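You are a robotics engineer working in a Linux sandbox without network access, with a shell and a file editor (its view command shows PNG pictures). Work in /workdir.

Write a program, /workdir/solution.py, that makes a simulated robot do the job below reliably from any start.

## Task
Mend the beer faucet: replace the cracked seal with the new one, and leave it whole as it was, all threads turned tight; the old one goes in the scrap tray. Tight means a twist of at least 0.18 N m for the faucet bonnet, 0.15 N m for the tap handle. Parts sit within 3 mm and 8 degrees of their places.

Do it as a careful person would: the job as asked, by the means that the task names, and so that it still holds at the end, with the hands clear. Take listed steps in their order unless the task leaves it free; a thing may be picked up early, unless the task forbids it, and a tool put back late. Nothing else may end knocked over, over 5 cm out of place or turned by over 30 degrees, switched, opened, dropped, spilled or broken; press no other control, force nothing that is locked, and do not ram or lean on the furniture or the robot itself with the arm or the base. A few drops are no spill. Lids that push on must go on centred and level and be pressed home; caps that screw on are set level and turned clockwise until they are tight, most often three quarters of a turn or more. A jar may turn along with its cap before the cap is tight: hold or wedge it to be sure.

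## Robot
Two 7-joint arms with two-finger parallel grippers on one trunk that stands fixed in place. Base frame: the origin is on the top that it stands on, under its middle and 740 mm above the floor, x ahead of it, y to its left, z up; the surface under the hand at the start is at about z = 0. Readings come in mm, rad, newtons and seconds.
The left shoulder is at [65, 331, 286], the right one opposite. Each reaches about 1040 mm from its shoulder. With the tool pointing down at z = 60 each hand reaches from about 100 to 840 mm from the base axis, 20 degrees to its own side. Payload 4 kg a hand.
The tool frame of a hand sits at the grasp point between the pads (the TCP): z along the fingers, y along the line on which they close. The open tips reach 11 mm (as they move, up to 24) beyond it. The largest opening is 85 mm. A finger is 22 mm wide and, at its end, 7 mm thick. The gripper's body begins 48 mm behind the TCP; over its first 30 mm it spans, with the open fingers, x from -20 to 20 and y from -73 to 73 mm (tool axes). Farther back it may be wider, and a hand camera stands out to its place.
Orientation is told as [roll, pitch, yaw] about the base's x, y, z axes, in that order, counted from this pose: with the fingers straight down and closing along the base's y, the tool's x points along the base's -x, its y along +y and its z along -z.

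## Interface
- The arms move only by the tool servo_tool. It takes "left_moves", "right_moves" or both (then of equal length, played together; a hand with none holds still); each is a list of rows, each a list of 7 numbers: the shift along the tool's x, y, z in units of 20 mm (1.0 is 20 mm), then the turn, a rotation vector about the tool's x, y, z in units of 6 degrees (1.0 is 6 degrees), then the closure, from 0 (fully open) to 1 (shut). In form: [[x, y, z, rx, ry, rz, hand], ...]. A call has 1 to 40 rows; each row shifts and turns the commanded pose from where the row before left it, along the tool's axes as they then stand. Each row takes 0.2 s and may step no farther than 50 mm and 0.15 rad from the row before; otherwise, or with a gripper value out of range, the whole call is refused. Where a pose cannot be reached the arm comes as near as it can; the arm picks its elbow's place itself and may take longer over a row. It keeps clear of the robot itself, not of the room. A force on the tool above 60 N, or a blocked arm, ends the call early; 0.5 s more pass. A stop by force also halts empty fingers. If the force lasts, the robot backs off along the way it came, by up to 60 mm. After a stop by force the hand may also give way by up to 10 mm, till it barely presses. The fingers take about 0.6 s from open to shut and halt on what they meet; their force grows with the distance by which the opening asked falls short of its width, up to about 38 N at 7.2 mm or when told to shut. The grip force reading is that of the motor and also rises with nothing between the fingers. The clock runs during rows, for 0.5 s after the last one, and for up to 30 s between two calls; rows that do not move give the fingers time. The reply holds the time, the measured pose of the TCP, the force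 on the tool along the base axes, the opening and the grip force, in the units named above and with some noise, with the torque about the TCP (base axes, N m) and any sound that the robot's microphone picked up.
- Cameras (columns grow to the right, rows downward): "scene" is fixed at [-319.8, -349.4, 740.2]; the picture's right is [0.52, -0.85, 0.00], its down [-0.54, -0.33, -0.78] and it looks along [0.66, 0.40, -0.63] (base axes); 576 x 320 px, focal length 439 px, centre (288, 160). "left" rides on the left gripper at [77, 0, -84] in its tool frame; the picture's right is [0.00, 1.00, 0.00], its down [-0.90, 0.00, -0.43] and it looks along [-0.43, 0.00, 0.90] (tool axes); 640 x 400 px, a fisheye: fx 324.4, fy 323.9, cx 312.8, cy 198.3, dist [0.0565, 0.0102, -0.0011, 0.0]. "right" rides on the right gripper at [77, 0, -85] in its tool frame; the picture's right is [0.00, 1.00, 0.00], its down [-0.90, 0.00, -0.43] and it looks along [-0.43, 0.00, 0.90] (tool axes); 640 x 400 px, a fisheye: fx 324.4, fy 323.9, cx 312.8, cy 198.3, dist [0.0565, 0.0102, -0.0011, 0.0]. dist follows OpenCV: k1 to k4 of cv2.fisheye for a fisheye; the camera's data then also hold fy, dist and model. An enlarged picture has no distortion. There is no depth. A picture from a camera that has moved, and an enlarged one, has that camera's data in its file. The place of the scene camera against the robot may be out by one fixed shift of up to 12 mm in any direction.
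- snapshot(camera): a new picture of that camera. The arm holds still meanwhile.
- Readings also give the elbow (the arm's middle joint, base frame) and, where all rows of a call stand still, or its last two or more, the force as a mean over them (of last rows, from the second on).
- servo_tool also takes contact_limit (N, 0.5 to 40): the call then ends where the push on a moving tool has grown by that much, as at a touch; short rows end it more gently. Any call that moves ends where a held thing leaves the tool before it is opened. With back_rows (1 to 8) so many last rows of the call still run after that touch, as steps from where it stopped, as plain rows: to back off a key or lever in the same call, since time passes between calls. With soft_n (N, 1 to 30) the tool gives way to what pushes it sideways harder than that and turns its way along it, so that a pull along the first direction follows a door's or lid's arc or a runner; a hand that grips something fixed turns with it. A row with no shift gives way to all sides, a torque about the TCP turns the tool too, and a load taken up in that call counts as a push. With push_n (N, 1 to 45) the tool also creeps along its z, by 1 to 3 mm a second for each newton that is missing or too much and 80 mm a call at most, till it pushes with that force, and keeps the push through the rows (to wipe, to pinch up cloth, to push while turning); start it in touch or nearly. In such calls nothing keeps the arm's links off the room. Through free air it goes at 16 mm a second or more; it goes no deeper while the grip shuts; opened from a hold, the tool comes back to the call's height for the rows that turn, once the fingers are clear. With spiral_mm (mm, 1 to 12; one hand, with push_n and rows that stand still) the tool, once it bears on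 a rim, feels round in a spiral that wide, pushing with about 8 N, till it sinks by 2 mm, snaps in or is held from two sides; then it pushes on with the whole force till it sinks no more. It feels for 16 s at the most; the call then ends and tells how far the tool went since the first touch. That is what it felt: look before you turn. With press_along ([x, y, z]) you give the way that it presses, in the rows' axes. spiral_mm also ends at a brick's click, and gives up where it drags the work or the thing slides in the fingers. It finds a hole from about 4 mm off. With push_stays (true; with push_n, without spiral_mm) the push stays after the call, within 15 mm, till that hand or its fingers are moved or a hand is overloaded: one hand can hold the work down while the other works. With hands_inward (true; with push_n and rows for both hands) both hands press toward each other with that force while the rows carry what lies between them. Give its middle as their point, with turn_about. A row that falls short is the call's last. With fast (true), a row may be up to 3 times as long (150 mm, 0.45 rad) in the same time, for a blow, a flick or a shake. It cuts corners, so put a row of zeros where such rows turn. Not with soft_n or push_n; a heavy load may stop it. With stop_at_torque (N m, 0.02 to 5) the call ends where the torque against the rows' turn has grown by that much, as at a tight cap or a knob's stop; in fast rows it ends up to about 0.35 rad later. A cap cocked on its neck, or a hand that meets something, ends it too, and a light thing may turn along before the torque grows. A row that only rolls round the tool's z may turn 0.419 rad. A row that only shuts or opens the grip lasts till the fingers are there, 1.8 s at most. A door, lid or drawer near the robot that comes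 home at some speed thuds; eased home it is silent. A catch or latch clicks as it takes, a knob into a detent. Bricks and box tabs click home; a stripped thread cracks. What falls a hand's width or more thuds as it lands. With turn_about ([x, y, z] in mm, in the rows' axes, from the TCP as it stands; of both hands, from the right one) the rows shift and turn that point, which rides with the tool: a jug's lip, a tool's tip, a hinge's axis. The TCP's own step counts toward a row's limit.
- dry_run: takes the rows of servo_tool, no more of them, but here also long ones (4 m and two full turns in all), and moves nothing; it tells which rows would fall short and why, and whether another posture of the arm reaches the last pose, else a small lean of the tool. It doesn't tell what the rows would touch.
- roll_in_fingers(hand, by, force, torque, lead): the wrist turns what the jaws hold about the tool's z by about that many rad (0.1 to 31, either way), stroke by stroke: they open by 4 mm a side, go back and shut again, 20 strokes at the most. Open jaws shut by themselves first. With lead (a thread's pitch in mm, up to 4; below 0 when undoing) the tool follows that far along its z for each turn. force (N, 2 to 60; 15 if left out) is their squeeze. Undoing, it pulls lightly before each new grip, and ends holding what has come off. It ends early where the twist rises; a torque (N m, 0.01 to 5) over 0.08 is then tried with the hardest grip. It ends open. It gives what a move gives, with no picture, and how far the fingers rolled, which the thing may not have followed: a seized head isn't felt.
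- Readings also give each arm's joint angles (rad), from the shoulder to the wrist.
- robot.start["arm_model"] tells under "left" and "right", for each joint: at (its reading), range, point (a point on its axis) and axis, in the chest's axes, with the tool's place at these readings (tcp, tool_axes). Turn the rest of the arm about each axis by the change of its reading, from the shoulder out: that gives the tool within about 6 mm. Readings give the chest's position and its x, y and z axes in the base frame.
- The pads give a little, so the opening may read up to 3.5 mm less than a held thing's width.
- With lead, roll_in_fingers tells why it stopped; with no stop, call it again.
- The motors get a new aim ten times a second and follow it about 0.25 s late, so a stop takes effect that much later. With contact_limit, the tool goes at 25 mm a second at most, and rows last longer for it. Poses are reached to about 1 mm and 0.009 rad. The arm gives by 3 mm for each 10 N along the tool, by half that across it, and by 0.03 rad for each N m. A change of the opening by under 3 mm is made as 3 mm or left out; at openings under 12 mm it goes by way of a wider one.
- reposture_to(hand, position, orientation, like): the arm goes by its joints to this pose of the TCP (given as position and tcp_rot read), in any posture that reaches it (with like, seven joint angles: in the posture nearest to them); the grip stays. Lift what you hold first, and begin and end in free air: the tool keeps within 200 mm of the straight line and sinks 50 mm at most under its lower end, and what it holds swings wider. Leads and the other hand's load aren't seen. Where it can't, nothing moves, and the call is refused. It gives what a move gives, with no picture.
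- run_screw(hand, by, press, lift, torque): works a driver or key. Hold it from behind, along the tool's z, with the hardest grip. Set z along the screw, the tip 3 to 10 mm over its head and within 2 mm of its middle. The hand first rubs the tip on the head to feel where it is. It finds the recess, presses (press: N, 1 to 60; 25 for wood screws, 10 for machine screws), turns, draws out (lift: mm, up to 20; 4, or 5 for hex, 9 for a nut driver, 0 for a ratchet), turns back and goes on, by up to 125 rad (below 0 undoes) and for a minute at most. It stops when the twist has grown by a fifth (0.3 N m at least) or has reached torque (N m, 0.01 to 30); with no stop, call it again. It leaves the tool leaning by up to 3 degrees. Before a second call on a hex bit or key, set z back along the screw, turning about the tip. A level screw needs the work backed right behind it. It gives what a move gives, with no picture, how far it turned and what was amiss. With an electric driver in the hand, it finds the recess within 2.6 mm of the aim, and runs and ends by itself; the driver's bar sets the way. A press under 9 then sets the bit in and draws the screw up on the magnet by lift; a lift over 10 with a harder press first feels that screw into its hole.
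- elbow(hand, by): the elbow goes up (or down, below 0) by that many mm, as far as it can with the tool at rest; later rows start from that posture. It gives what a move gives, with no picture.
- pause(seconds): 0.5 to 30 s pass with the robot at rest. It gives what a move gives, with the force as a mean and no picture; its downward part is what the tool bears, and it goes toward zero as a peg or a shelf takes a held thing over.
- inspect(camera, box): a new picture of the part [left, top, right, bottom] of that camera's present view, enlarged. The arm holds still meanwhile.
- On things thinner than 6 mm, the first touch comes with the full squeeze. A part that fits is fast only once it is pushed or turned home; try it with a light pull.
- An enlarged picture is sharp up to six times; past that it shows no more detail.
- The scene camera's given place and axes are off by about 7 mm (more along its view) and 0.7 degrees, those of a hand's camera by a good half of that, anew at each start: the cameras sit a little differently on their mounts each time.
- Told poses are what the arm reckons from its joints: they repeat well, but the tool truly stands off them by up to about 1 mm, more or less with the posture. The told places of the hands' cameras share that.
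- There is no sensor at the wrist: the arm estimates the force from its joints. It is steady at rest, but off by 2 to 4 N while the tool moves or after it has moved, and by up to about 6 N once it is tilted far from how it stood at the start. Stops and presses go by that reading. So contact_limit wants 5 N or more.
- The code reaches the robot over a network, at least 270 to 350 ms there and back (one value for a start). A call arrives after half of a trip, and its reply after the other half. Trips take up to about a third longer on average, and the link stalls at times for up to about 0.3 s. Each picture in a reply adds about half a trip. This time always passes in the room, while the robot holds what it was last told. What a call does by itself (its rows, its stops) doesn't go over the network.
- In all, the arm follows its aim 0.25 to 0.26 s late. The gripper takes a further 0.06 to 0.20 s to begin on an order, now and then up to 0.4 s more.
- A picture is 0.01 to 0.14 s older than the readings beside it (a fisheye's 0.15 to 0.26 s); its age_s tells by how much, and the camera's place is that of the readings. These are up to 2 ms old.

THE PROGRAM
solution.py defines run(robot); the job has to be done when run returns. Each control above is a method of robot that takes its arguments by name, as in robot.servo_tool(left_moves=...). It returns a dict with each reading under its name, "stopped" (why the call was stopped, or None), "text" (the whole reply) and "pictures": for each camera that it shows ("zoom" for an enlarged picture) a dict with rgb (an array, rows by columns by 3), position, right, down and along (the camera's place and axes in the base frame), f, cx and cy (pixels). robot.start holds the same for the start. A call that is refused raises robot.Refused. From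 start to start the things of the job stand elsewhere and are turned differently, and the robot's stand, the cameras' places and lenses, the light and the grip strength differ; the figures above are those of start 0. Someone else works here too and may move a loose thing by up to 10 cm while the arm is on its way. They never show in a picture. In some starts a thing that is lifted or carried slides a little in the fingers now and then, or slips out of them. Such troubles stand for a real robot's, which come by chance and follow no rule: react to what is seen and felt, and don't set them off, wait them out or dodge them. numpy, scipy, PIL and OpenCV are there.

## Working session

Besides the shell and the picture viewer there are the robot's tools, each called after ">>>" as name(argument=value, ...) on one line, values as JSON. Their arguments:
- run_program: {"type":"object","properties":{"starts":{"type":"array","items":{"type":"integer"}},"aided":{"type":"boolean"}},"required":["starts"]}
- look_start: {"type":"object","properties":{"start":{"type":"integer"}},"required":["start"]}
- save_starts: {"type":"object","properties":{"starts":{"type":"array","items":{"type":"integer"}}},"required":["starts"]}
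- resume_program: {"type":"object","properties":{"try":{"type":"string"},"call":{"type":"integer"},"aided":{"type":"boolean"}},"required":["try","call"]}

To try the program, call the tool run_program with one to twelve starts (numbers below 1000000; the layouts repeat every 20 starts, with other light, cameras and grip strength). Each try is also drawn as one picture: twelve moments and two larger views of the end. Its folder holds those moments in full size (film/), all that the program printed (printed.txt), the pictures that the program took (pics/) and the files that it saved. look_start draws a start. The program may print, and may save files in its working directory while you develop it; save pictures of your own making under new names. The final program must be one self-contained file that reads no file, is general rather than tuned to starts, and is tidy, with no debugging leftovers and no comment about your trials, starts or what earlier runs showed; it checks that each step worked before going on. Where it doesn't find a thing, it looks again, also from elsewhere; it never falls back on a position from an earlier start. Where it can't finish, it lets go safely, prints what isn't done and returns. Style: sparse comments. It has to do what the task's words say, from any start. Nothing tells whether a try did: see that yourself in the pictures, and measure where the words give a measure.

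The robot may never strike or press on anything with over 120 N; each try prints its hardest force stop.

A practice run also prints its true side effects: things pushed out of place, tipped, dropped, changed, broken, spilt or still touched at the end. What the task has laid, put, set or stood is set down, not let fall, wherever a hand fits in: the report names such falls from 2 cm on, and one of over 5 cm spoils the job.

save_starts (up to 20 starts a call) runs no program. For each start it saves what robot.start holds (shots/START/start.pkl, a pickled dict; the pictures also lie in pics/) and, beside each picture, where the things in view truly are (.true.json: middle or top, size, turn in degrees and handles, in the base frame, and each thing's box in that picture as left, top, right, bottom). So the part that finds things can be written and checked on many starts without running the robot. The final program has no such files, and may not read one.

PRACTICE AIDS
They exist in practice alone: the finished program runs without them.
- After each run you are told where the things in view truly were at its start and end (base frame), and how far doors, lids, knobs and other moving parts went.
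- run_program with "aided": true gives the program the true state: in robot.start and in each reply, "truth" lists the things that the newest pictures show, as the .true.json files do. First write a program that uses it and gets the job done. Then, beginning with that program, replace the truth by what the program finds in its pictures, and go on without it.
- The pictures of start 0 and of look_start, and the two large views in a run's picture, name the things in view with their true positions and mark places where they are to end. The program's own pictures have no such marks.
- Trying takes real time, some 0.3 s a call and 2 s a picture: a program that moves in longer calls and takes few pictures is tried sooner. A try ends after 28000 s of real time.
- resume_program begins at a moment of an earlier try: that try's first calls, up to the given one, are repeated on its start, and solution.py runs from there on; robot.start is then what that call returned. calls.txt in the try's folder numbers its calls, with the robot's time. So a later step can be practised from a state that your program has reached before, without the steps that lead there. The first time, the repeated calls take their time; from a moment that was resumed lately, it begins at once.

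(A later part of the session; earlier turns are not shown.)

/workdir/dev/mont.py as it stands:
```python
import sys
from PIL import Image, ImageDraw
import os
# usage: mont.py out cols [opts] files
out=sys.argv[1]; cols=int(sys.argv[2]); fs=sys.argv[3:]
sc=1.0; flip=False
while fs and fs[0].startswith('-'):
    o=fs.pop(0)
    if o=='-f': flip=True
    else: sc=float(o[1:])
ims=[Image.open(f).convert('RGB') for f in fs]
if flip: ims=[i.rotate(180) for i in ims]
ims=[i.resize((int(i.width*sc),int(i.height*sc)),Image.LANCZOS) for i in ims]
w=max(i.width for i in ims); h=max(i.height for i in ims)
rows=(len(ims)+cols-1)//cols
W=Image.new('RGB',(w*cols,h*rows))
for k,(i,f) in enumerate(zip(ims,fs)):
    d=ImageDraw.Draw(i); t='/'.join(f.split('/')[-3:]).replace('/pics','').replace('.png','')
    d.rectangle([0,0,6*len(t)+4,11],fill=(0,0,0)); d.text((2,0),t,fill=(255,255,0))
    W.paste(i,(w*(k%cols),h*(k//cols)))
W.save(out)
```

>>> run_program(starts=[3,5,14,16], aided=true)

```text
start 3: the program ran to its end; ended at 25 s after 19 calls; force stops 0; side effects: none; picture: runs/012_start3/film.png
truly, at the start (base frame, mm): new seal middle [71.0, -187.0, 5.0], turned -29.0 degrees; brass ferrule middle [223.0, -160.0, 96.0], turned -90.0 degrees; faucet bonnet middle [223.0, -160.0, 77.0], turned -90.0 degrees; tap handle middle [223.0, -160.0, 136.0], turned -90.0 degrees; scrap top [157.0, -5.0, 4.0], turned -94.0 degrees; faucet leaflet middle [555.0, -183.0, 133.0], turned -89.0 degrees; peg block middle [270.0, -350.0, 12.0], turned -90.0 degrees
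truly, at the end (base frame, mm): new seal middle [71.0, -187.0, 5.0], turned -29.0 degrees; brass ferrule middle [223.0, -160.0, 96.0], turned -90.0 degrees; faucet bonnet middle [223.0, -160.0, 77.0], turned -90.0 degrees; tap handle middle [223.0, -160.0, 136.0], turned -90.0 degrees; scrap top [157.0, -5.0, 4.0], turned -94.0 degrees; scrap tray middle [157.0, -5.0, 11.0], turned -94.0 degrees; faucet leaflet middle [555.0, -183.0, 133.0], turned -89.0 degrees; long brown tile middle [328.0, 155.0, 6.0], turned -90.0 degrees; mosaic sample middle [449.0, 440.0, 77.0], turned -90.0 degrees; short white tile middle [195.0, 125.0, 6.0], turned 0.0 degrees; short black tile middle [270.0, 170.0, 6.0], turned -90.0 degrees; small teal tile middle [190.0, 184.0, 6.0], turned -90.0 degrees; square black tile middle [305.0, 255.0, 6.0], turned -90.0 degrees
[-1.548 -0.974 -1.049  1.475 -0.944  2.051 -3.063]
[-1.548 -0.974 -1.051  1.478 -0.942  2.047 -3.06 ]
[-1.539 -0.977 -1.042  1.492 -0.946  2.04  -3.063]
new seal [  71. -187.    5.]
   0 every row is in reach
   -90 every row is in reach
   -180 every row is in reach
   -270 right hand would fall short: row 2, 3 (row 2: joint 6, 7 at its end (1 is at the shoulder); short by 325.0 mm and 0.0 rad; another posture of the arm reaches the last pose)
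scrap tray [157.  -5.  11.]
   0 every row is in reach
   -90 every row is in reach
   -180 every row is in reach
   -270 right hand would fall short: row 2, 3 (row 2: joint 6, 7 at its end (1 is at the shoulder); short by 212.0 mm and 0.0 rad; another posture of the arm reaches the last pose)
{'stopped': None, 'right hand would fall short': 'row 2, 3 (row 2: joint 6, 7 at its end (1 is at the shoulder); short by 212.0 mm and 0.0 rad; another posture of the arm reaches the last pose)', 'pictures': {}}

start 5: the program ran to its end; ended at 28 s after 19 calls; force stops 0; side effects: none; picture: runs/012_start5/film.png
truly, at the start (base frame, mm): new seal middle [14.0, -157.0, 5.0], turned 169.0 degrees; brass ferrule middle [223.0, -160.0, 96.0], turned -90.0 degrees; faucet bonnet middle [223.0, -160.0, 77.0], turned -90.0 degrees; tap handle middle [223.0, -160.0, 136.0], turned -90.0 degrees; scrap top [116.0, -54.0, 4.0], turned -100.0 degrees; faucet leaflet middle [535.0, -113.0, 133.0], turned -101.0 degrees; peg block middle [270.0, -350.0, 12.0], turned -90.0 degrees
truly, at the end (base frame, mm): new seal middle [14.0, -157.0, 5.0], turned 169.0 degrees; brass ferrule middle [223.0, -160.0, 96.0], turned -90.0 degrees; faucet bonnet middle [223.0, -160.0, 77.0], turned -90.0 degrees; tap handle middle [223.0, -160.0, 136.0], turned -90.0 degrees; scrap top [116.0, -54.0, 4.0], turned -100.0 degrees; faucet leaflet middle [535.0, -113.0, 133.0], turned -101.0 degrees; long brown tile middle [328.0, 155.0, 6.0], turned -90.0 degrees; mosaic sample middle [449.0, 440.0, 77.0], turned -90.0 degrees; short white tile middle [195.0, 125.0, 6.0], turned 0.0 degrees; scrap tray middle [116.0, -54.0, 11.0], turned -100.0 degrees; short black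 tile middle [270.0, 170.0, 6.0], turned -90.0 degrees; small teal tile middle [190.0, 184.0, 6.0], turned -90.0 degrees; square black tile middle [305.0, 255.0, 6.0], turned -90.0 degrees
[-1.548 -0.972 -1.049  1.482 -0.946  2.047 -3.056]
[-1.548 -0.974 -1.047  1.482 -0.948  2.049 -3.065]
[-1.55  -0.974 -1.049  1.487 -0.946  2.047 -3.061]
new seal [  14. -157.    5.]
   0 every row is in reach
   -90 every row is in reach
   -180 every row is in reach
   -270 right hand would fall short: row 2, 3 (row 2: joint 6, 7 at its end (1 is at the shoulder); short by 360.0 mm and 0.0 rad; another posture of the arm reaches the last pose)
scrap tray [116. -54.  11.]
   0 every row is in reach
   -90 every row is in reach
   -180 every row is in reach
   -270 right hand would fall short: row 2, 3 (row 2: joint 6, 7 at its end (1 is at the shoulder); short by 245.0 mm and 0.0 rad; another posture of the arm reaches the last pose)
{'stopped': None, 'right hand would fall short': 'row 2, 3 (row 2: joint 6, 7 at its end (1 is at the shoulder); short by 245.0 mm and 0.0 rad; another posture of the arm reaches the last pose)', 'pictures': {}}

start 14: the program ran to its end; ended at 23 s after 19 calls; force stops 0; side effects: none; picture: runs/012_start14/film.png
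truly, at the start (base frame, mm): new seal middle [77.0, -41.0, 5.0], turned 69.0 degrees; brass ferrule middle [223.0, 40.0, 96.0], turned -90.0 degrees; faucet bonnet middle [223.0, 40.0, 77.0], turned -90.0 degrees; tap handle middle [223.0, 40.0, 136.0], turned -90.0 degrees; scrap top [121.0, 144.0, 4.0], turned -51.0 degrees; faucet leaflet middle [516.0, -52.0, 133.0], turned -93.0 degrees; peg block middle [270.0, -150.0, 12.0], turned -90.0 degrees
truly, at the end (base frame, mm): new seal middle [77.0, -41.0, 5.0], turned 69.0 degrees; faucet bonnet middle [223.0, 40.0, 77.0], turned -90.0 degrees; tap handle middle [223.0, 40.0, 136.0], turned -90.0 degrees; scrap top [121.0, 144.0, 4.0], turned -51.0 degrees; faucet leaflet middle [516.0, -52.0, 133.0], turned -93.0 degrees; peg block middle [270.0, -150.0, 12.0], turned -90.0 degrees; scrap tray middle [121.0, 144.0, 11.0], turned -51.0 degrees; mosaic sample middle [449.0, 640.0, 77.0], turned -90.0 degrees
[ 1.429  0.232  0.744  1.506 -0.154  1.466  0.883]
[ 1.822  0.475  1.511  1.522 -0.471  1.583 -0.33 ]
[ 1.759  0.801  1.923  1.518 -0.778  1.857 -1.548]
new seal [ 77. -41.   5.]
   0 every row is in reach
   -90 right hand would fall short: row 3 (row 3: the arm would meet the robot's body; short by 35.0 mm and 0.0 rad; no clear posture reaches the last pose from here)
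   -180 every row is in reach
   -270 right hand would fall short: row 3 (row 3: the arm would meet the robot's body; short by 35.0 mm and 0.0 rad; no clear posture reaches the last pose from here)
scrap tray [121. 144.  11.]
   0 every row is in reach
   -90 every row is in reach
   -180 every row is in reach
   -270 every row is in reach
{'stopped': None, 'every row is in reach': '', 'pictures': {}}

start 16: the program ran to its end; ended at 23 s after 19 calls; force stops 0; side effects: none; picture: runs/012_start16/film.png
truly, at the start (base frame, mm): new seal middle [34.0, 83.0, 5.0], turned -132.0 degrees; brass ferrule middle [173.0, -10.0, 96.0], turned -90.0 degrees; faucet bonnet middle [173.0, -10.0, 77.0], turned -90.0 degrees; tap handle middle [173.0, -10.0, 136.0], turned -90.0 degrees; scrap top [275.0, 146.0, 4.0], turned -110.0 degrees; scrap tray middle [275.0, 146.0, 11.0], turned -110.0 degrees; faucet leaflet middle [485.0, -2.0, 133.0], turned -87.0 degrees; long brown tile middle [278.0, 305.0, 6.0], turned -90.0 degrees; short black tile middle [220.0, 320.0, 6.0], turned -90.0 degrees; short white tile middle [145.0, 275.0, 6.0], turned 0.0 degrees; square black tile middle [255.0, 405.0, 6.0], turned -90.0 degrees; small teal tile middle [140.0, 334.0, 6.0], turned -90.0 degrees
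truly, at the end (base frame, mm): new seal middle [34.0, 83.0, 5.0], turned -132.0 degrees; brass ferrule middle [173.0, -10.0, 96.0], turned -90.0 degrees; faucet bonnet middle [173.0, -10.0, 77.0], turned -90.0 degrees; tap handle middle [173.0, -10.0, 136.0], turned -90.0 degrees; scrap top [275.0, 146.0, 4.0], turned -110.0 degrees; faucet leaflet middle [485.0, -2.0, 133.0], turned -87.0 degrees; scrap tray middle [275.0, 146.0, 11.0], turned -110.0 degrees; peg block middle [220.0, -200.0, 12.0], turned -90.0 degrees; mosaic sample middle [399.0, 590.0, 77.0], turned -90.0 degrees
[ 1.632  0.286  1.056  1.513 -0.253  1.489  0.995]
[ 1.826  0.541  1.611  1.524 -0.541  1.627 -0.248]
[ 1.723  0.873  2.005  1.518 -0.834  1.932 -1.475]
new seal [34. 83.  5.]
   0 right hand would fall short: row 3 (row 3: the arm would meet the robot's body; short by 44.0 mm and 0.0 rad; no clear posture reaches the last pose from here)
   -90 every row is in reach
   -180 right hand would fall short: row 3 (row 3: the arm would meet the robot's body; short by 44.0 mm and 0.0 rad; no clear posture reaches the last pose from here)
   -270 right hand would fall short: row 3 (row 3: the arm would meet the robot's body; short by 19.0 mm and 0.0 rad; no clear posture reaches the last pose from here; it does with the tool turned by [-0.262, 0.0, 0.0] rad about the base axes)
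scrap tray [275. 146.  11.]
   0 every row is in reach
   -90 every row is in reach
   -180 every row is in reach
   -270 every row is in reach
{'stopped': None, 'every row is in reach': '', 'pictures': {}}
```

```bash
cd /workdir; python3 -c "
import pickle
for i in range(20):
    d=pickle.load(open(f'shots/{i}/start.pkl','rb'))
    print(i,'R',d['right_joint angles'],d['right_tcp_rot'],'L',d['left_joint angles'],d['left_tcp_rot'])
"; ls runs/012_start14/pics | head -30; python3 dev/mont.py /tmp/a.png 3 -0.9 runs/012_start14/pics/0{0[1-9],[1-9]?}_right.png runs/012_start3/film/11*.png runs/012_start14/film/11*.png 2>&1 | tail -1
```

```text
0 R [0.25, 0.145, -0.428, 1.532, 0.061, 1.478, 2.459] [-0.002, 0.0, -0.002] L [1.337, -0.127, 0.771, 1.681, 0.089, 1.552, 2.571] [0.0, 0.0, 0.0]
1 R [0.541, 0.068, -0.023, 1.33, 0.002, 1.744, 2.578] [0.0, 0.0, 0.0] L [0.48, -0.019, -0.01, 1.468, 0.0, 1.693, 2.651] [0.0, 0.0, 0.0]
2 R [0.618, 0.286, -0.162, 1.466, 0.047, 1.393, 2.358] [0.0, 0.0, 0.0] L [2.199, -0.436, 1.44, 1.616, 0.433, 1.583, 2.374] [0.0, -0.002, 0.002]
3 R [-1.059, -0.089, -0.541, 1.569, -0.045, 1.649, -2.625] [0.002, 0.002, -0.002] L [0.836, 0.473, -0.087, 0.792, 0.042, 1.878, 2.241] [0.0, 0.0, -0.002]
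4 R [-0.328, -0.024, -0.037, 1.496, 0.0, 1.67, -2.854] [0.001, -0.002, -0.004] L [0.777, 0.651, -0.066, 0.88, 0.04, 1.613, 2.314] [0.0, 0.0, 0.0]
5 R [-0.161, 0.045, 0.384, 1.562, -0.016, 1.536, -2.595] [-0.002, 0.0, 0.0] L [0.874, 0.433, 0.063, 0.826, -0.028, 1.885, 2.316] [0.0, 0.0, 0.0]
6 R [0.475, 0.431, -0.236, 1.028, 0.098, 1.691, 2.463] [0.0, -0.002, -0.002] L [0.874, -0.089, 0.379, 1.559, 0.033, 1.665, 2.649] [0.0, -0.001, -0.002]
7 R [0.665, 0.216, -0.038, 1.262, 0.009, 1.662, 2.44] [0.0, -0.002, 0.0] L [-1.105, 0.384, -1.763, 1.548, 0.377, 1.665, 2.505] [-0.002, 0.002, 0.002]
8 R [0.318, 0.169, -0.396, 1.442, 0.066, 1.543, 2.431] [0.0, -0.002, 0.0] L [-0.147, 0.202, -0.632, 1.445, 0.119, 1.532, 2.663] [0.0, 0.0, -0.002]
9 R [0.592, 0.147, -0.044, 1.243, 0.007, 1.751, 2.508] [0.0, 0.0, 0.0] L [0.457, -0.01, -0.045, 1.569, 0.0, 1.585, 2.641] [0.0, 0.002, -0.001]
10 R [0.726, 0.262, -0.007, 1.386, 0.002, 1.496, 2.409] [0.0, 0.0, 0.0] L [0.464, 0.356, 0.92, 1.367, -0.281, 1.553, -2.714] [0.0, 0.0, 0.0]
11 R [0.689, 0.543, -0.042, 0.866, 0.023, 1.733, 2.419] [0.002, -0.002, 0.0] L [-1.269, 0.459, -1.977, 1.567, 0.426, 1.751, 2.475] [0.0, 0.0, 0.0]
12 R [0.435, 0.398, -0.239, 1.065, 0.093, 1.689, 2.496] [0.0, 0.0, -0.002] L [0.581, -0.049, 0.101, 1.583, 0.005, 1.606, 2.663] [0.0, 0.0, 0.0]
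13 R [-0.01, 0.29, -0.616, 1.396, 0.166, 1.508, 2.546] [0.0, 0.0, 0.0] L [0.49, -0.042, 0.012, 1.597, 0.0, 1.587, 2.665] [0.0, 0.0, 0.0]
14 R [0.41, 0.202, -0.328, 1.442, 0.066, 1.508, 2.405] [0.0, 0.0, -0.001] L [0.51, -0.031, 0.031, 1.424, 0.002, 1.751, 2.665] [-0.001, 0.0, -0.002]
15 R [0.73, 0.26, 0.003, 1.192, -0.002, 1.691, 2.416] [0.0, 0.002, 0.002] L [0.375, -0.042, 0.232, 1.628, 0.01, 1.553, 2.998] [0.0, -0.002, 0.0]
16 R [0.623, 0.173, -0.037, 1.253, 0.005, 1.716, 2.484] [0.002, 0.0, 0.0] L [0.461, -0.012, -0.038, 1.67, -0.002, 1.485, 2.644] [0.0, 0.002, -0.002]
17 R [-0.367, 0.251, -0.942, 1.4, 0.201, 1.59, 2.585] [0.002, 0.0, 0.0] L [-0.426, 0.361, -1.148, 1.471, 0.326, 1.517, 2.426] [-0.003, -0.002, 0.004]
18 R [0.641, 0.176, -0.017, 1.241, 0.003, 1.724, 2.484] [0.0, 0.0, -0.002] L [1.239, -0.178, 0.667, 1.66, 0.11, 1.623, 2.567] [0.0, 0.0, 0.0]
19 R [0.278, 0.422, -0.483, 1.241, 0.192, 1.525, 2.409] [-0.002, 0.002, 0.0] L [0.003, 0.012, -0.182, 1.588, 0.002, 1.541, 2.958] [0.0, 0.0, -0.002]
000_left.json
000_left.png
000_right.json
000_right.png
000_scene.json
000_scene.png
005_right.json
005_right.png
007_right.json
007_right.png
010_right.json
010_right.png
012_right.json
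012_right.png
```

View /tmp/a.png

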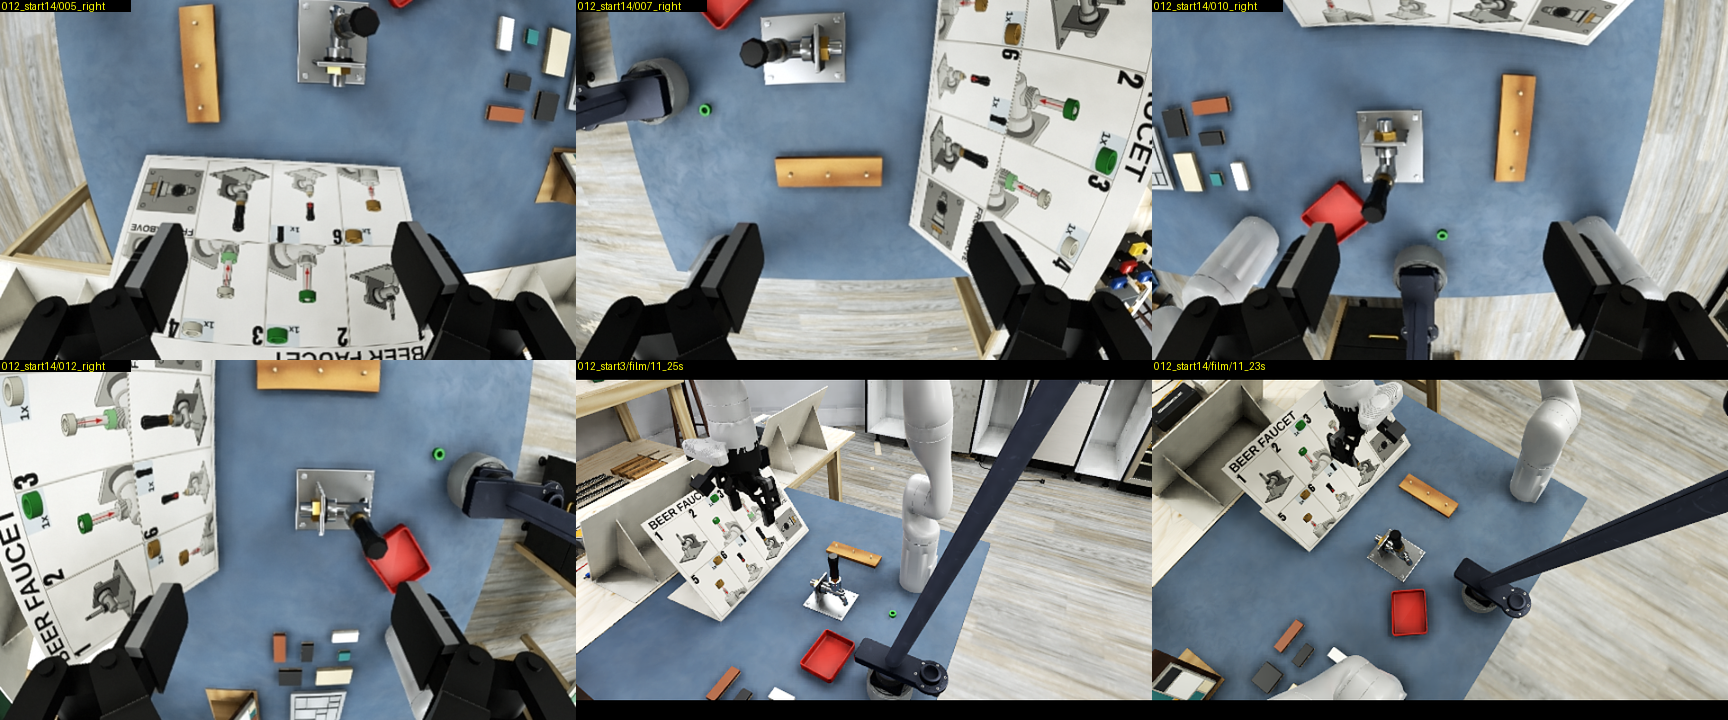

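```bash
cd /workdir; python3 -c "
import pickle,json
for i in range(20):
    d=pickle.load(open(f'shots/{i}/start.pkl','rb'))
    T={}
    for c in ['scene','left','right']:
        for t in json.load(open(f'shots/{i}/pics/000_{c}.true.json'))['things']: T[t['name']]=t
    m=d['arm_model']
    print(i,'R',m['right']['point'][0],m['right']['axis'][0],'L',m['left']['point'][0],'faucet',T['tap handle']['centre'][:2],'seal',T['new seal']['centre'][:2],'tray',T.get('scrap',{}).get('top'), [round(d['pictures'][c]['f']) for c in ('left','right','scene')], d['pictures']['right']['dist'][0])
"
```

```text
0 R [60.0, -330.0, -128.3] [0.0, 0.0, 1.0] L [60.0, 330.0, -128.3] faucet [223.0, 40.0] seal [149.0, -122.0] tray [294.0, 171.0, 4.0] [324, 324, 439] 0.0565
1 R [60.0, -330.0, -128.3] [0.0, 0.0, 1.0] L [60.0, 330.0, -128.3] faucet [173.0, -10.0] seal [231.0, -106.0] tray [116.0, 172.0, 4.0] [324, 324, 384] 0.0565
2 R [60.0, -330.0, -128.3] [0.0, 0.0, 1.0] L [60.0, 330.0, -128.3] faucet [340.0, 77.0] seal [403.0, 67.0] tray [506.0, 88.0, 4.0] [324, 324, 422] 0.0565
3 R [60.0, -330.0, -128.3] [0.0, 0.0, 1.0] L [60.0, 330.0, -128.3] faucet [223.0, -160.0] seal [71.0, -187.0] tray [157.0, -5.0, 4.0] [324, 324, 365] 0.0565
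4 R [60.0, -330.0, -128.3] [0.0, 0.0, 1.0] L [60.0, 330.0, -128.3] faucet [223.0, -160.0] seal [51.0, -183.0] tray [130.0, -40.0, 4.0] [324, 324, 360] 0.0565
5 R [60.0, -330.0, -128.3] [0.0, 0.0, 1.0] L [60.0, 330.0, -128.3] faucet [223.0, -160.0] seal [14.0, -157.0] tray [116.0, -54.0, 4.0] [324, 324, 430] 0.0565
6 R [60.0, -330.0, -128.3] [0.0, 0.0, 1.0] L [60.0, 330.0, -128.3] faucet [223.0, 40.0] seal [180.0, -85.0] tray [280.0, 192.0, 4.0] [324, 324, 394] 0.0565
7 R [60.0, -330.0, -128.3] [0.0, 0.0, 1.0] L [60.0, 330.0, -128.3] faucet [340.0, 77.0] seal [307.0, -84.0] tray [428.0, 190.0, 4.0] [324, 324, 383] 0.0565
8 R [60.0, -330.0, -128.3] [0.0, 0.0, 1.0] L [60.0, 330.0, -128.3] faucet [173.0, -10.0] seal [43.0, -111.0] tray [209.0, 174.0, 4.0] [324, 324, 422] 0.0565
9 R [60.0, -330.0, -128.3] [0.0, 0.0, 1.0] L [60.0, 330.0, -128.3] faucet [223.0, 40.0] seal [253.0, -86.0] tray [123.0, 86.0, 4.0] [324, 324, 327] 0.0565
10 R [60.0, -330.0, -128.3] [0.0, 0.0, 1.0] L [60.0, 330.0, -128.3] faucet [223.0, 40.0] seal [328.0, 16.0] tray [283.0, 171.0, 4.0] [324, 324, 425] 0.0565
11 R [60.0, -330.0, -128.3] [0.0, 0.0, 1.0] L [60.0, 330.0, -128.3] faucet [223.0, 40.0] seal [93.0, 73.0] tray [249.0, 215.0, 4.0] [324, 324, 358] 0.0565
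12 R [60.0, -330.0, -128.3] [0.0, 0.0, 1.0] L [60.0, 330.0, -128.3] faucet [173.0, -10.0] seal [177.0, 66.0] tray [218.0, 163.0, 4.0] [324, 324, 338] 0.0565
13 R [60.0, -330.0, -128.3] [0.0, 0.0, 1.0] L [60.0, 330.0, -128.3] faucet [340.0, 77.0] seal [209.0, -57.0] tray [464.0, -17.0, 4.0] [324, 324, 440] 0.0565
14 R [60.0, -330.0, -128.3] [0.0, 0.0, 1.0] L [60.0, 330.0, -128.3] faucet [223.0, 40.0] seal [77.0, -41.0] tray [121.0, 144.0, 4.0] [324, 324, 399] 0.0565
15 R [60.0, -330.0, -128.3] [0.0, 0.0, 1.0] L [60.0, 330.0, -128.3] faucet [340.0, 77.0] seal [335.0, 227.0] tray [470.0, -14.0, 4.0] [324, 324, 319] 0.0565
16 R [60.0, -330.0, -128.3] [0.0, 0.0, 1.0] L [60.0, 330.0, -128.3] faucet [173.0, -10.0] seal [34.0, 83.0] tray [275.0, 146.0, 4.0] [324, 324, 402] 0.0565
17 R [60.0, -330.0, -128.3] [0.0, 0.0, 1.0] L [60.0, 330.0, -128.3] faucet [173.0, -10.0] seal [147.0, -78.0] tray [131.0, 117.0, 4.0] [324, 324, 330] 0.0565
18 R [60.0, -330.0, -128.3] [0.0, 0.0, 1.0] L [60.0, 330.0, -128.3] faucet [223.0, 40.0] seal [337.0, 11.0] tray [92.0, 125.0, 4.0] [324, 324, 440] 0.0565
19 R [60.0, -330.0, -128.3] [0.0, 0.0, 1.0] L [60.0, 330.0, -128.3] faucet [223.0, 40.0] seal [347.0, -53.0] tray [210.0, 213.0, 4.0] [324, 324, 440] 0.0565
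```

```bash
cd /workdir
cat > dev/motion.py <<'EOF'
import cv2
import numpy as np
from scipy import ndimage, optimize
from scipy.spatial.transform import Rotation

DOWN = np.diag([-1.0, 1.0, -1.0])
TIP = 24.0
SWING = 2.35


class Trouble(Exception):
    pass


def wrap(angle):
    return (angle + np.pi) % (2 * np.pi) - np.pi


def tool_axes(yaw, lean=0.0):
    return Rotation.from_euler('xyz', [0.0, lean, yaw]).as_matrix() @ DOWN


def at(xy, z):
    return np.array([xy[0], xy[1], z], float)


class Hand:
    def __init__(self, robot, side):
        self.robot, self.side = robot, side
        self.sign = 1.0 if side == 'left' else -1.0
        self.shoulder = np.array(robot.start['arm_model'][side]['point'][0][:2])
        self.closure = 0.0
        self.read(robot.start)
        self.sync()

    def read(self, reply):
        self.reply = reply
        self.position = np.array(reply[self.side + '_position'], float)
        self.axes = Rotation.from_euler('xyz', reply[self.side + '_tcp_rot']).as_matrix() @ DOWN
        self.width = reply[self.side + '_width']
        self.force = np.array(reply[self.side + '_force'], float)
        return reply

    def sync(self, share=1.0):
        if share == 1.0:
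            self.aim, self.aim_axes = self.position.copy(), self.axes.copy()
            return
        self.aim = self.aim + share * (self.position - self.aim)
        turn = Rotation.from_matrix(self.aim_axes.T @ self.axes).as_rotvec()
        self.aim_axes = self.aim_axes @ Rotation.from_rotvec(share * turn).as_matrix()

    def mid_yaw(self, xy):
        d = np.asarray(xy)[:2] - self.shoulder
        return np.arctan2(d[1], d[0]) - np.pi

    @property
    def yaw(self):
        mid = self.mid_yaw(self.aim)
        return mid + wrap(np.arctan2(-self.aim_axes[0, 1], self.aim_axes[1, 1]) - mid)

    @property
    def lean(self):
        flat = Rotation.from_euler('z', -self.yaw).apply(self.aim_axes[:, 2])
        return np.arctan2(-flat[0], -flat[2])

    def rows(self, way, step=40.0, turn=0.14):
        rows, p, axes = [], self.aim, self.aim_axes
        last = np.array([*p, self.yaw, self.lean])
        for point, yaw, lean in way:
            goal = np.array([*point, yaw, lean])
            change = goal - last
            n = max(1, int(np.ceil(max(np.linalg.norm(change[:3]) / step, np.linalg.norm(change[3:]) / turn))))
            for k in range(1, n + 1):
                pose = last + change * k / n
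                ahead = tool_axes(*pose[3:])
                spin = np.degrees(Rotation.from_matrix(axes.T @ ahead).as_rotvec())
                rows.append([*(axes.T @ (pose[:3] - p) / 20).tolist(), *(spin / 6).tolist(), self.closure])
                p, axes = pose[:3], ahead
            last = goal
        return rows

    def still(self, n=1):
        return [[0.0] * 6 + [self.closure]] * n

    def play(self, rows, **options):
        for i in range(0, len(rows), 40):
            reply = self.read(self.robot.servo_tool(**{self.side + '_moves': rows[i:i + 40]}, **options))
            before = self.aim
            for row in rows[i:i + 40]:
                self.aim = self.aim + self.aim_axes @ np.array(row[:3]) * 20
                self.aim_axes = self.aim_axes @ Rotation.from_rotvec(np.radians(row[3:6]) * 6).as_matrix()
            if reply['stopped']:
                line = self.aim - before
                if "row's line" in reply['stopped'] and line.any():
                    self.aim = before + line * ((self.position - before) @ line) / (line @ line)
                else:
                    self.sync()
                return False
        if 'push_n' in options:
            self.sync()
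        return True

    def off(self):
        return np.linalg.norm(self.position - self.aim), Rotation.from_matrix(self.axes.T @ self.aim_axes).magnitude()

    def move(self, point, yaw=None, lean=0.0, via=(), step=40.0):
        yaw = self.yaw if yaw is None else yaw
        way = [*via, (point, yaw, lean)]
        for _ in range(3):
            if not self.play(self.rows(way, step) + self.still()):
                return False
            shift, turn = self.off()
            if shift < 2.0 and turn < 0.015:
                self.sync(0.25)
                return True
            print('   resync', self.position - self.aim, turn)
            self.sync()
            way = way[-1:]
        return False

    def feel(self, point, limit=8.0, step=3.0):
        return self.play(self.rows([(point, self.yaw, self.lean)], step), contact_limit=limit)

    def jaws(self, opening):
        self.closure = float(np.clip(1 - opening / 85.0, 0, 1))
        self.play(self.still())
        return self.width

    def roll_rows(self, angle, rise=0.0):
        n = int(np.ceil(abs(angle) / 0.4)) or 1
        return [[0.0, 0.0, -rise / n / 20, 0.0, 0.0, float(np.degrees(angle) / n / 6), self.closure]] * n

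    def unfold(self, point):
        yaw = self.mid_yaw(point)
        like = [float(-self.sign * (yaw + np.pi)), 0.2, 0.0, 1.5, 0.0, 1.45, 0.0]
        self.read(self.robot.reposture_to(hand=self.side, position=[float(v) for v in point],
                                          orientation=[0.0, 0.0, float(wrap(yaw))], like=like))
        self.sync()

    def can_follow(self, way):
        rows = self.rows(way, 400.0, 1.0)
        return 'every row is in reach' in self.robot.dry_run(**{self.side + '_moves': rows})['text']
EOF
cat > dev/aided1.py <<'EOF'
import pickle
NAMES={'handle':'tap handle','ferrule':'brass ferrule','bonnet':'faucet bonnet','ring':'friction ring','old':'cracked seal','new':'new seal'}
SIZE={'handle':(26.4,68),'ferrule':(21,12),'bonnet':(30,26),'ring':(18,8),'old':(18,9),'new':(18,9)}
HOLD={'handle':57.0,'ferrule':26.0,'bonnet':29.0,'ring':25.3,'old':25.5,'new':25.5}
class Job:
    def __init__(s,robot):
        s.robot=robot; s.truth={}; s.note(robot.start); s.data=[]
        s.hands={k:Hand(robot,k) for k in ('left','right')}
    def note(s,r):
        for t in r.get('truth',[]):
            o=s.truth.get(t['name'])
            if o and 'centre' in t and t['name'] in ('scrap tray','peg block','faucet leaflet') and np.linalg.norm(np.subtract(o['centre'],t['centre']))>3: print('MOVED',t['name'],o['centre'],t['centre'])
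            s.truth[t['name']]=t
    def c(s,k): return np.array(s.truth[NAMES.get(k,k)]['centre'])
    def shot(s,H,tag,pt=None,half=0):
        if pt is None: r=s.robot.snapshot(camera=H.side); pic=r['pictures'][H.side]
        else:
            d=H.axes.T@(pt-H.position)-[77,0,-84.5]; x,y,z=d[1],d@[-0.9026,0,-0.4303],d@[-0.4303,0,0.9026]
            rr=np.hypot(x,y); th=np.arctan2(rr,z); td=th*(1+.0565*th**2); u,v=312.8+324.4*td*x/rr,198.3+324*td*y/rr
            r=s.robot.inspect(camera=H.side,box=[int(max(0,u-half)),int(max(0,v-half)),int(min(640,u+half)),int(min(400,v+half))]); pic=r['pictures']['zoom']
        s.note(r)
        s.data.append(dict(tag=tag,side=H.side,pic={k:(v if k!='rgb' else cv2.imencode('.png',v)[1]) for k,v in pic.items()},p=H.position.copy(),R=H.axes.copy(),w=H.width,q=H.reply[H.side+'_joint angles'],truth=dict(s.truth)))
    def log(s,tag,k):
        H=s.H; s.note(H.reply); t=s.truth.get(NAMES[k])
        if t is None: print(tag,k,'not seen'); return
        d=H.axes.T@(np.array(t['centre'])-H.position)
        x=[l[:100] for l in H.reply['text'].split('\n') if not l.startswith(('left','right','chest','time_s','stops so'))]
        print('%6.1f %-8s %-7s'%(H.reply['time_s'],tag,k),'tcp',H.position,'w',H.width,'part',t['centre'],t['yaw'],t['tilt'],'inhand',d.round(1),x or '')
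    def clear(s,xy,yaw):
        R=tool_axes(yaw); P=np.array([[x,y,z] for x,y,z in [(0,30,24),(0,-30,24),(0,65,-45),(0,-65,-45),(100,20,-65),(100,-20,-65),(-40,0,-80),(90,0,-170)]])@R.T+at(xy,25)
        d=[np.maximum(np.linalg.norm(P[:,:2],axis=1)-50,P[:,2]-130)]
        if np.linalg.norm(xy-s.axis)>5: d.append(np.maximum(np.linalg.norm(P[:,:2]-s.axis-s.back*20,axis=1)-45,P[:,2]-115))
        t=s.truth['faucet leaflet']; a=np.radians(t['yaw']+90); u=np.array([np.cos(a),np.sin(a)])
        d.append(-((P[:,:2]-t['centre'][:2])@u+96)+0.4*P[:,2])
        return np.min(d)
    def pick_yaw(s,xy):
        H=s.H; m=H.mid_yaw(xy); c=sorted(np.linspace(-2.2,2.2,23),key=lambda p:-min(s.clear(xy,m+p),30)+abs(p))
        for p in c[:8]:
            if H.can_follow([(at(xy,200),m+p,0),(at(xy,25),m+p,0)]): return m+p
        raise Trouble('no reach %s'%xy)
    def over(s,xy,yaw,z=200):
        H=s.H
        if not H.move(at(xy,z),yaw,via=[(at(H.aim,200),H.yaw,0),(at(xy,200),yaw,0)]): print('MOVE STOPPED',H.reply['stopped'],H.position,xy,z)
    def stroke(s,sign):
        H=s.H; H.closure=1.0; rows=H.still()+H.roll_rows(sign*2*SWING,-sign*1.25*SWING/np.pi)
        if not H.play(rows): print('stroke stopped',H.reply['stopped'])
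    def back_stroke(s,sign,k):
        H=s.H; H.closure=1-(SIZE[k][0]+12)/85
        if not H.play(H.still()+H.roll_rows(-sign*2*SWING)): print('back stopped',H.reply['stopped'])
    def unscrew(s,k,foot,turns):
        H=s.H; m=H.mid_yaw(s.axis); H.jaws(SIZE[k][0]+14)
        s.over(s.axis,m-SWING,foot+HOLD[k])
        for i in range(9):
            s.stroke(-1); s.log('undo',k)
            if i+1>=turns/0.75:
                z=H.aim[2]
                if H.feel(at(s.axis,z+8),10,2) and H.position[2]>z+6: break
                s.log('pull',k); H.move(at(s.axis,z))
            s.back_stroke(-1,k)
        s.log('off',k)
    def park(s,k,xy,floor=0):
        H=s.H
        H.feel(at(s.axis,125+HOLD[k]),15,5); s.log('lifted',k)
        yaw=s.pick_yaw(xy); s.over(xy,yaw,floor+HOLD[k]+30); s.log('carried',k)
        s.shot(H,'held '+k,H.position-[0,0,HOLD[k]-SIZE[k][1]/2],110 if k=='handle' else 60); s.log('seen',k)
        if H.width<5: raise Trouble('dropped')
        H.move(at(xy,floor+HOLD[k]+8)); H.feel(at(xy,floor+HOLD[k]-10),7,2); s.log('down',k)
        H.jaws(SIZE[k][0]+16); H.move(at(xy,floor+HOLD[k]+60)); s.log('let go',k)
    def pick(s,k):
        H=s.H; H.jaws(SIZE[k][0]+24); s.log('known',k)
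        for i in range(3):
            xy=s.c(k)[:2]; yaw=s.pick_yaw(xy); s.over(xy,yaw,HOLD[k]+60); s.shot(H,'above '+k); s.log('above',k)
            if np.linalg.norm(s.c(k)[:2]-xy)<4: break
            print('MOVED',k,xy,s.c(k))
        s.shot(H,'near '+k,s.c(k),90 if k=='handle' else 50)
        H.move(at(xy,HOLD[k]),step=15); s.shot(H,'at '+k,s.c(k),110 if k=='handle' else 60); s.log('at',k)
        H.jaws(0); s.log('grip',k)
        if H.width<5: raise Trouble('missed')
    def put(s,k,foot):
        H=s.H; s.over(s.axis,H.mid_yaw(s.axis),114+HOLD[k]+12); s.log('over',k)
        s.shot(H,'over '+k,H.position-[0,0,HOLD[k]-SIZE[k][1]/2],110 if k=='handle' else 60); s.log('seen',k)
        if H.width<5: raise Trouble('dropped')
        e=s.c(k)[:2]-H.position[:2]; xy=s.axis-(e if np.linalg.norm(e)>1.3 else 0)
        H.move(at(xy,114+HOLD[k]+4)); H.feel(at(xy,foot+HOLD[k]-4),8,3); s.log('down',k)
        if H.position[2]>foot+HOLD[k]+2.5:
            H.play(H.still(3),push_n=8,spiral_mm=3); s.log('SPIRAL',k)
    def screw(s,k,n):
        H=s.H; m=H.mid_yaw(s.axis); H.jaws(SIZE[k][0]+12); H.move(at(s.axis,H.aim[2]),m+SWING)
        for i in range(n):
            s.stroke(1); s.log('turn',k); s.back_stroke(1,k)
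            if i in (1,n-1):
                H.move(at(s.axis,H.aim[2]),m)
                H.read(s.robot.roll_in_fingers(hand=H.side,by=0.8,force=38,torque=0.25,lead=1.25)); H.sync(); s.log('test',k)
                H.jaws(SIZE[k][0]+12); H.move(at(s.axis,H.aim[2]),m+SWING)
    def run(s):
        L,R=s.hands['left'],s.hands['right']
        for H in (L,R): H.move(at(H.aim,450))
        L.unfold([300,490,450]); R.unfold([320,-60,420])
        def survey(H,p):
            m=H.mid_yaw(p)
            for a in (-SWING,-SWING/3,SWING/3,SWING):
                if a==-SWING: H.move(np.array(p,float),m+a)
                else: H.play(H.roll_rows(-2*SWING/3)+H.still())
                s.shot(H,'survey')
        survey(R,[320,-30,350])
        s.axis=s.c('handle')[:2]; a=np.radians(s.truth['tap handle']['yaw']+90); s.back=np.array([np.cos(a),np.sin(a)])
        def margin(H): return min(np.linalg.norm(s.c(k)[:2]-H.shoulder)+b for k,b in (('handle',0),('new',0),('scrap tray',35)))
        H=s.H=max((R,L),key=margin); print('main',H.side,margin(R),margin(L))
        if H is L: R.move(np.array([300,-490,450.]),R.mid_yaw([300,-490])); L.move(at(s.axis,350),L.mid_yaw(s.axis))
        survey(H,at(s.axis,300))
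        m=H.mid_yaw(s.axis); H.move(at(s.axis,200),m+SWING)
        for i in range(4):
            if i: H.play(H.roll_rows(2*SWING/3)+H.still())
            s.shot(H,'faucet',at(s.axis,135),100)
        spots=[]
        things=[np.array(t['centre'][:2]) for n,t in s.truth.items() if n in('new seal',) or 'tile' in n]
        def free(p):
            d=[np.linalg.norm(p-q)-15 for q in things+spots]+[np.linalg.norm(p-s.axis-s.back*15)-75,np.linalg.norm(p-s.c('scrap tray')[:2])-65,np.linalg.norm(p)-90,min(np.linalg.norm(p-s.axis-np.array([[s.back[0],-s.back[1]],[s.back[1],s.back[0]]])@[x,-190]) for x in range(-20,120,20))-30]
            t=s.truth['faucet leaflet']; a=np.radians(t['yaw']+90); d.append(-((p-t['centre'][:2])@[np.cos(a),np.sin(a)]+96))
            return min(d)
        G=[s.axis+[x,y] for x in range(-250,251,10) for y in range(-250,251,10)]
        G=[p for p in G if 270<np.linalg.norm(p-H.shoulder)<620 and p[0]>90 and min(np.linalg.norm(p-h.shoulder) for h in (L,R))>160]
        for i in range(4): spots.append(max(G,key=lambda p:min(free(p),55)-0.05*np.linalg.norm(p-s.axis)))
        print('spots',spots)
        s.unscrew('handle',102,3.7); s.park('handle',spots[3])
        def lift(k,foot):
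            H.jaws(SIZE[k][0]+16); s.over(s.axis,m,150); s.shot(H,'stack '+k,at(s.axis,92),60)
            H.move(at(s.axis,foot+HOLD[k]),step=15); H.jaws(0); s.log('grip',k)
        lift('ferrule',s.c('ferrule')[2]-6); s.park('ferrule',spots[2])
        H.jaws(45); s.over(s.axis,m,150); s.shot(H,'stack bonnet',at(s.axis,92),60)
        z=s.c('bonnet')[2]-13; s.unscrew('bonnet',z,(68-z)/1.3); s.park('bonnet',spots[1])
        lift('ring',78); s.park('ring',spots[0])
        lift('old',69); H.feel(at(s.axis,150),15,5)
        for i in range(3):
            xy=s.c('scrap tray')[:2]; d=xy-H.shoulder; n=np.linalg.norm(d)
            if n<250: xy=H.shoulder+d*250/n
            c0=s.c('scrap tray'); s.over(xy,s.pick_yaw(xy),130); s.shot(H,'tray'); s.log('tray','old')
            if np.linalg.norm(c0-s.c('scrap tray'))<5: break
        H.move(at(xy,40)); H.feel(at(xy,20),7,2); s.log('down','old'); H.jaws(32); H.move(at(xy,130)); s.shot(H,'tray done'); s.log('let go','old')
        s.over(s.axis,m,150); s.shot(H,'stack bare',at(s.axis,92),60)
        for k,foot in (('new',69),('ring',78),('bonnet',68),('ferrule',90),('handle',107)):
            s.pick(k); s.put(k,foot)
            if k in ('bonnet','handle'): s.screw(k,5 if k=='bonnet' else 7)
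            else: H.jaws(SIZE[k][0]+14)
            s.over(s.axis,m,200 if k=='handle' else 150); s.shot(H,'done '+k,at(s.axis,135 if k=='handle' else 92),100 if k=='handle' else 60); s.log('done',k)
def run(robot):
    np.set_printoptions(suppress=True,linewidth=200)
    j=Job(robot)
    try: j.run()
    except Trouble as e:
        print('TROUBLE',e); H=j.H; H.jaws(85); H.move(at(H.aim,260)); j.shot(H,'lost')
        for k in NAMES: j.log('lost',k)
    finally: pickle.dump(j.data,open('data.pkl','wb'))
EOF
cat dev/motion.py dev/aided1.py > solution.py
```

```text
(no output)
```

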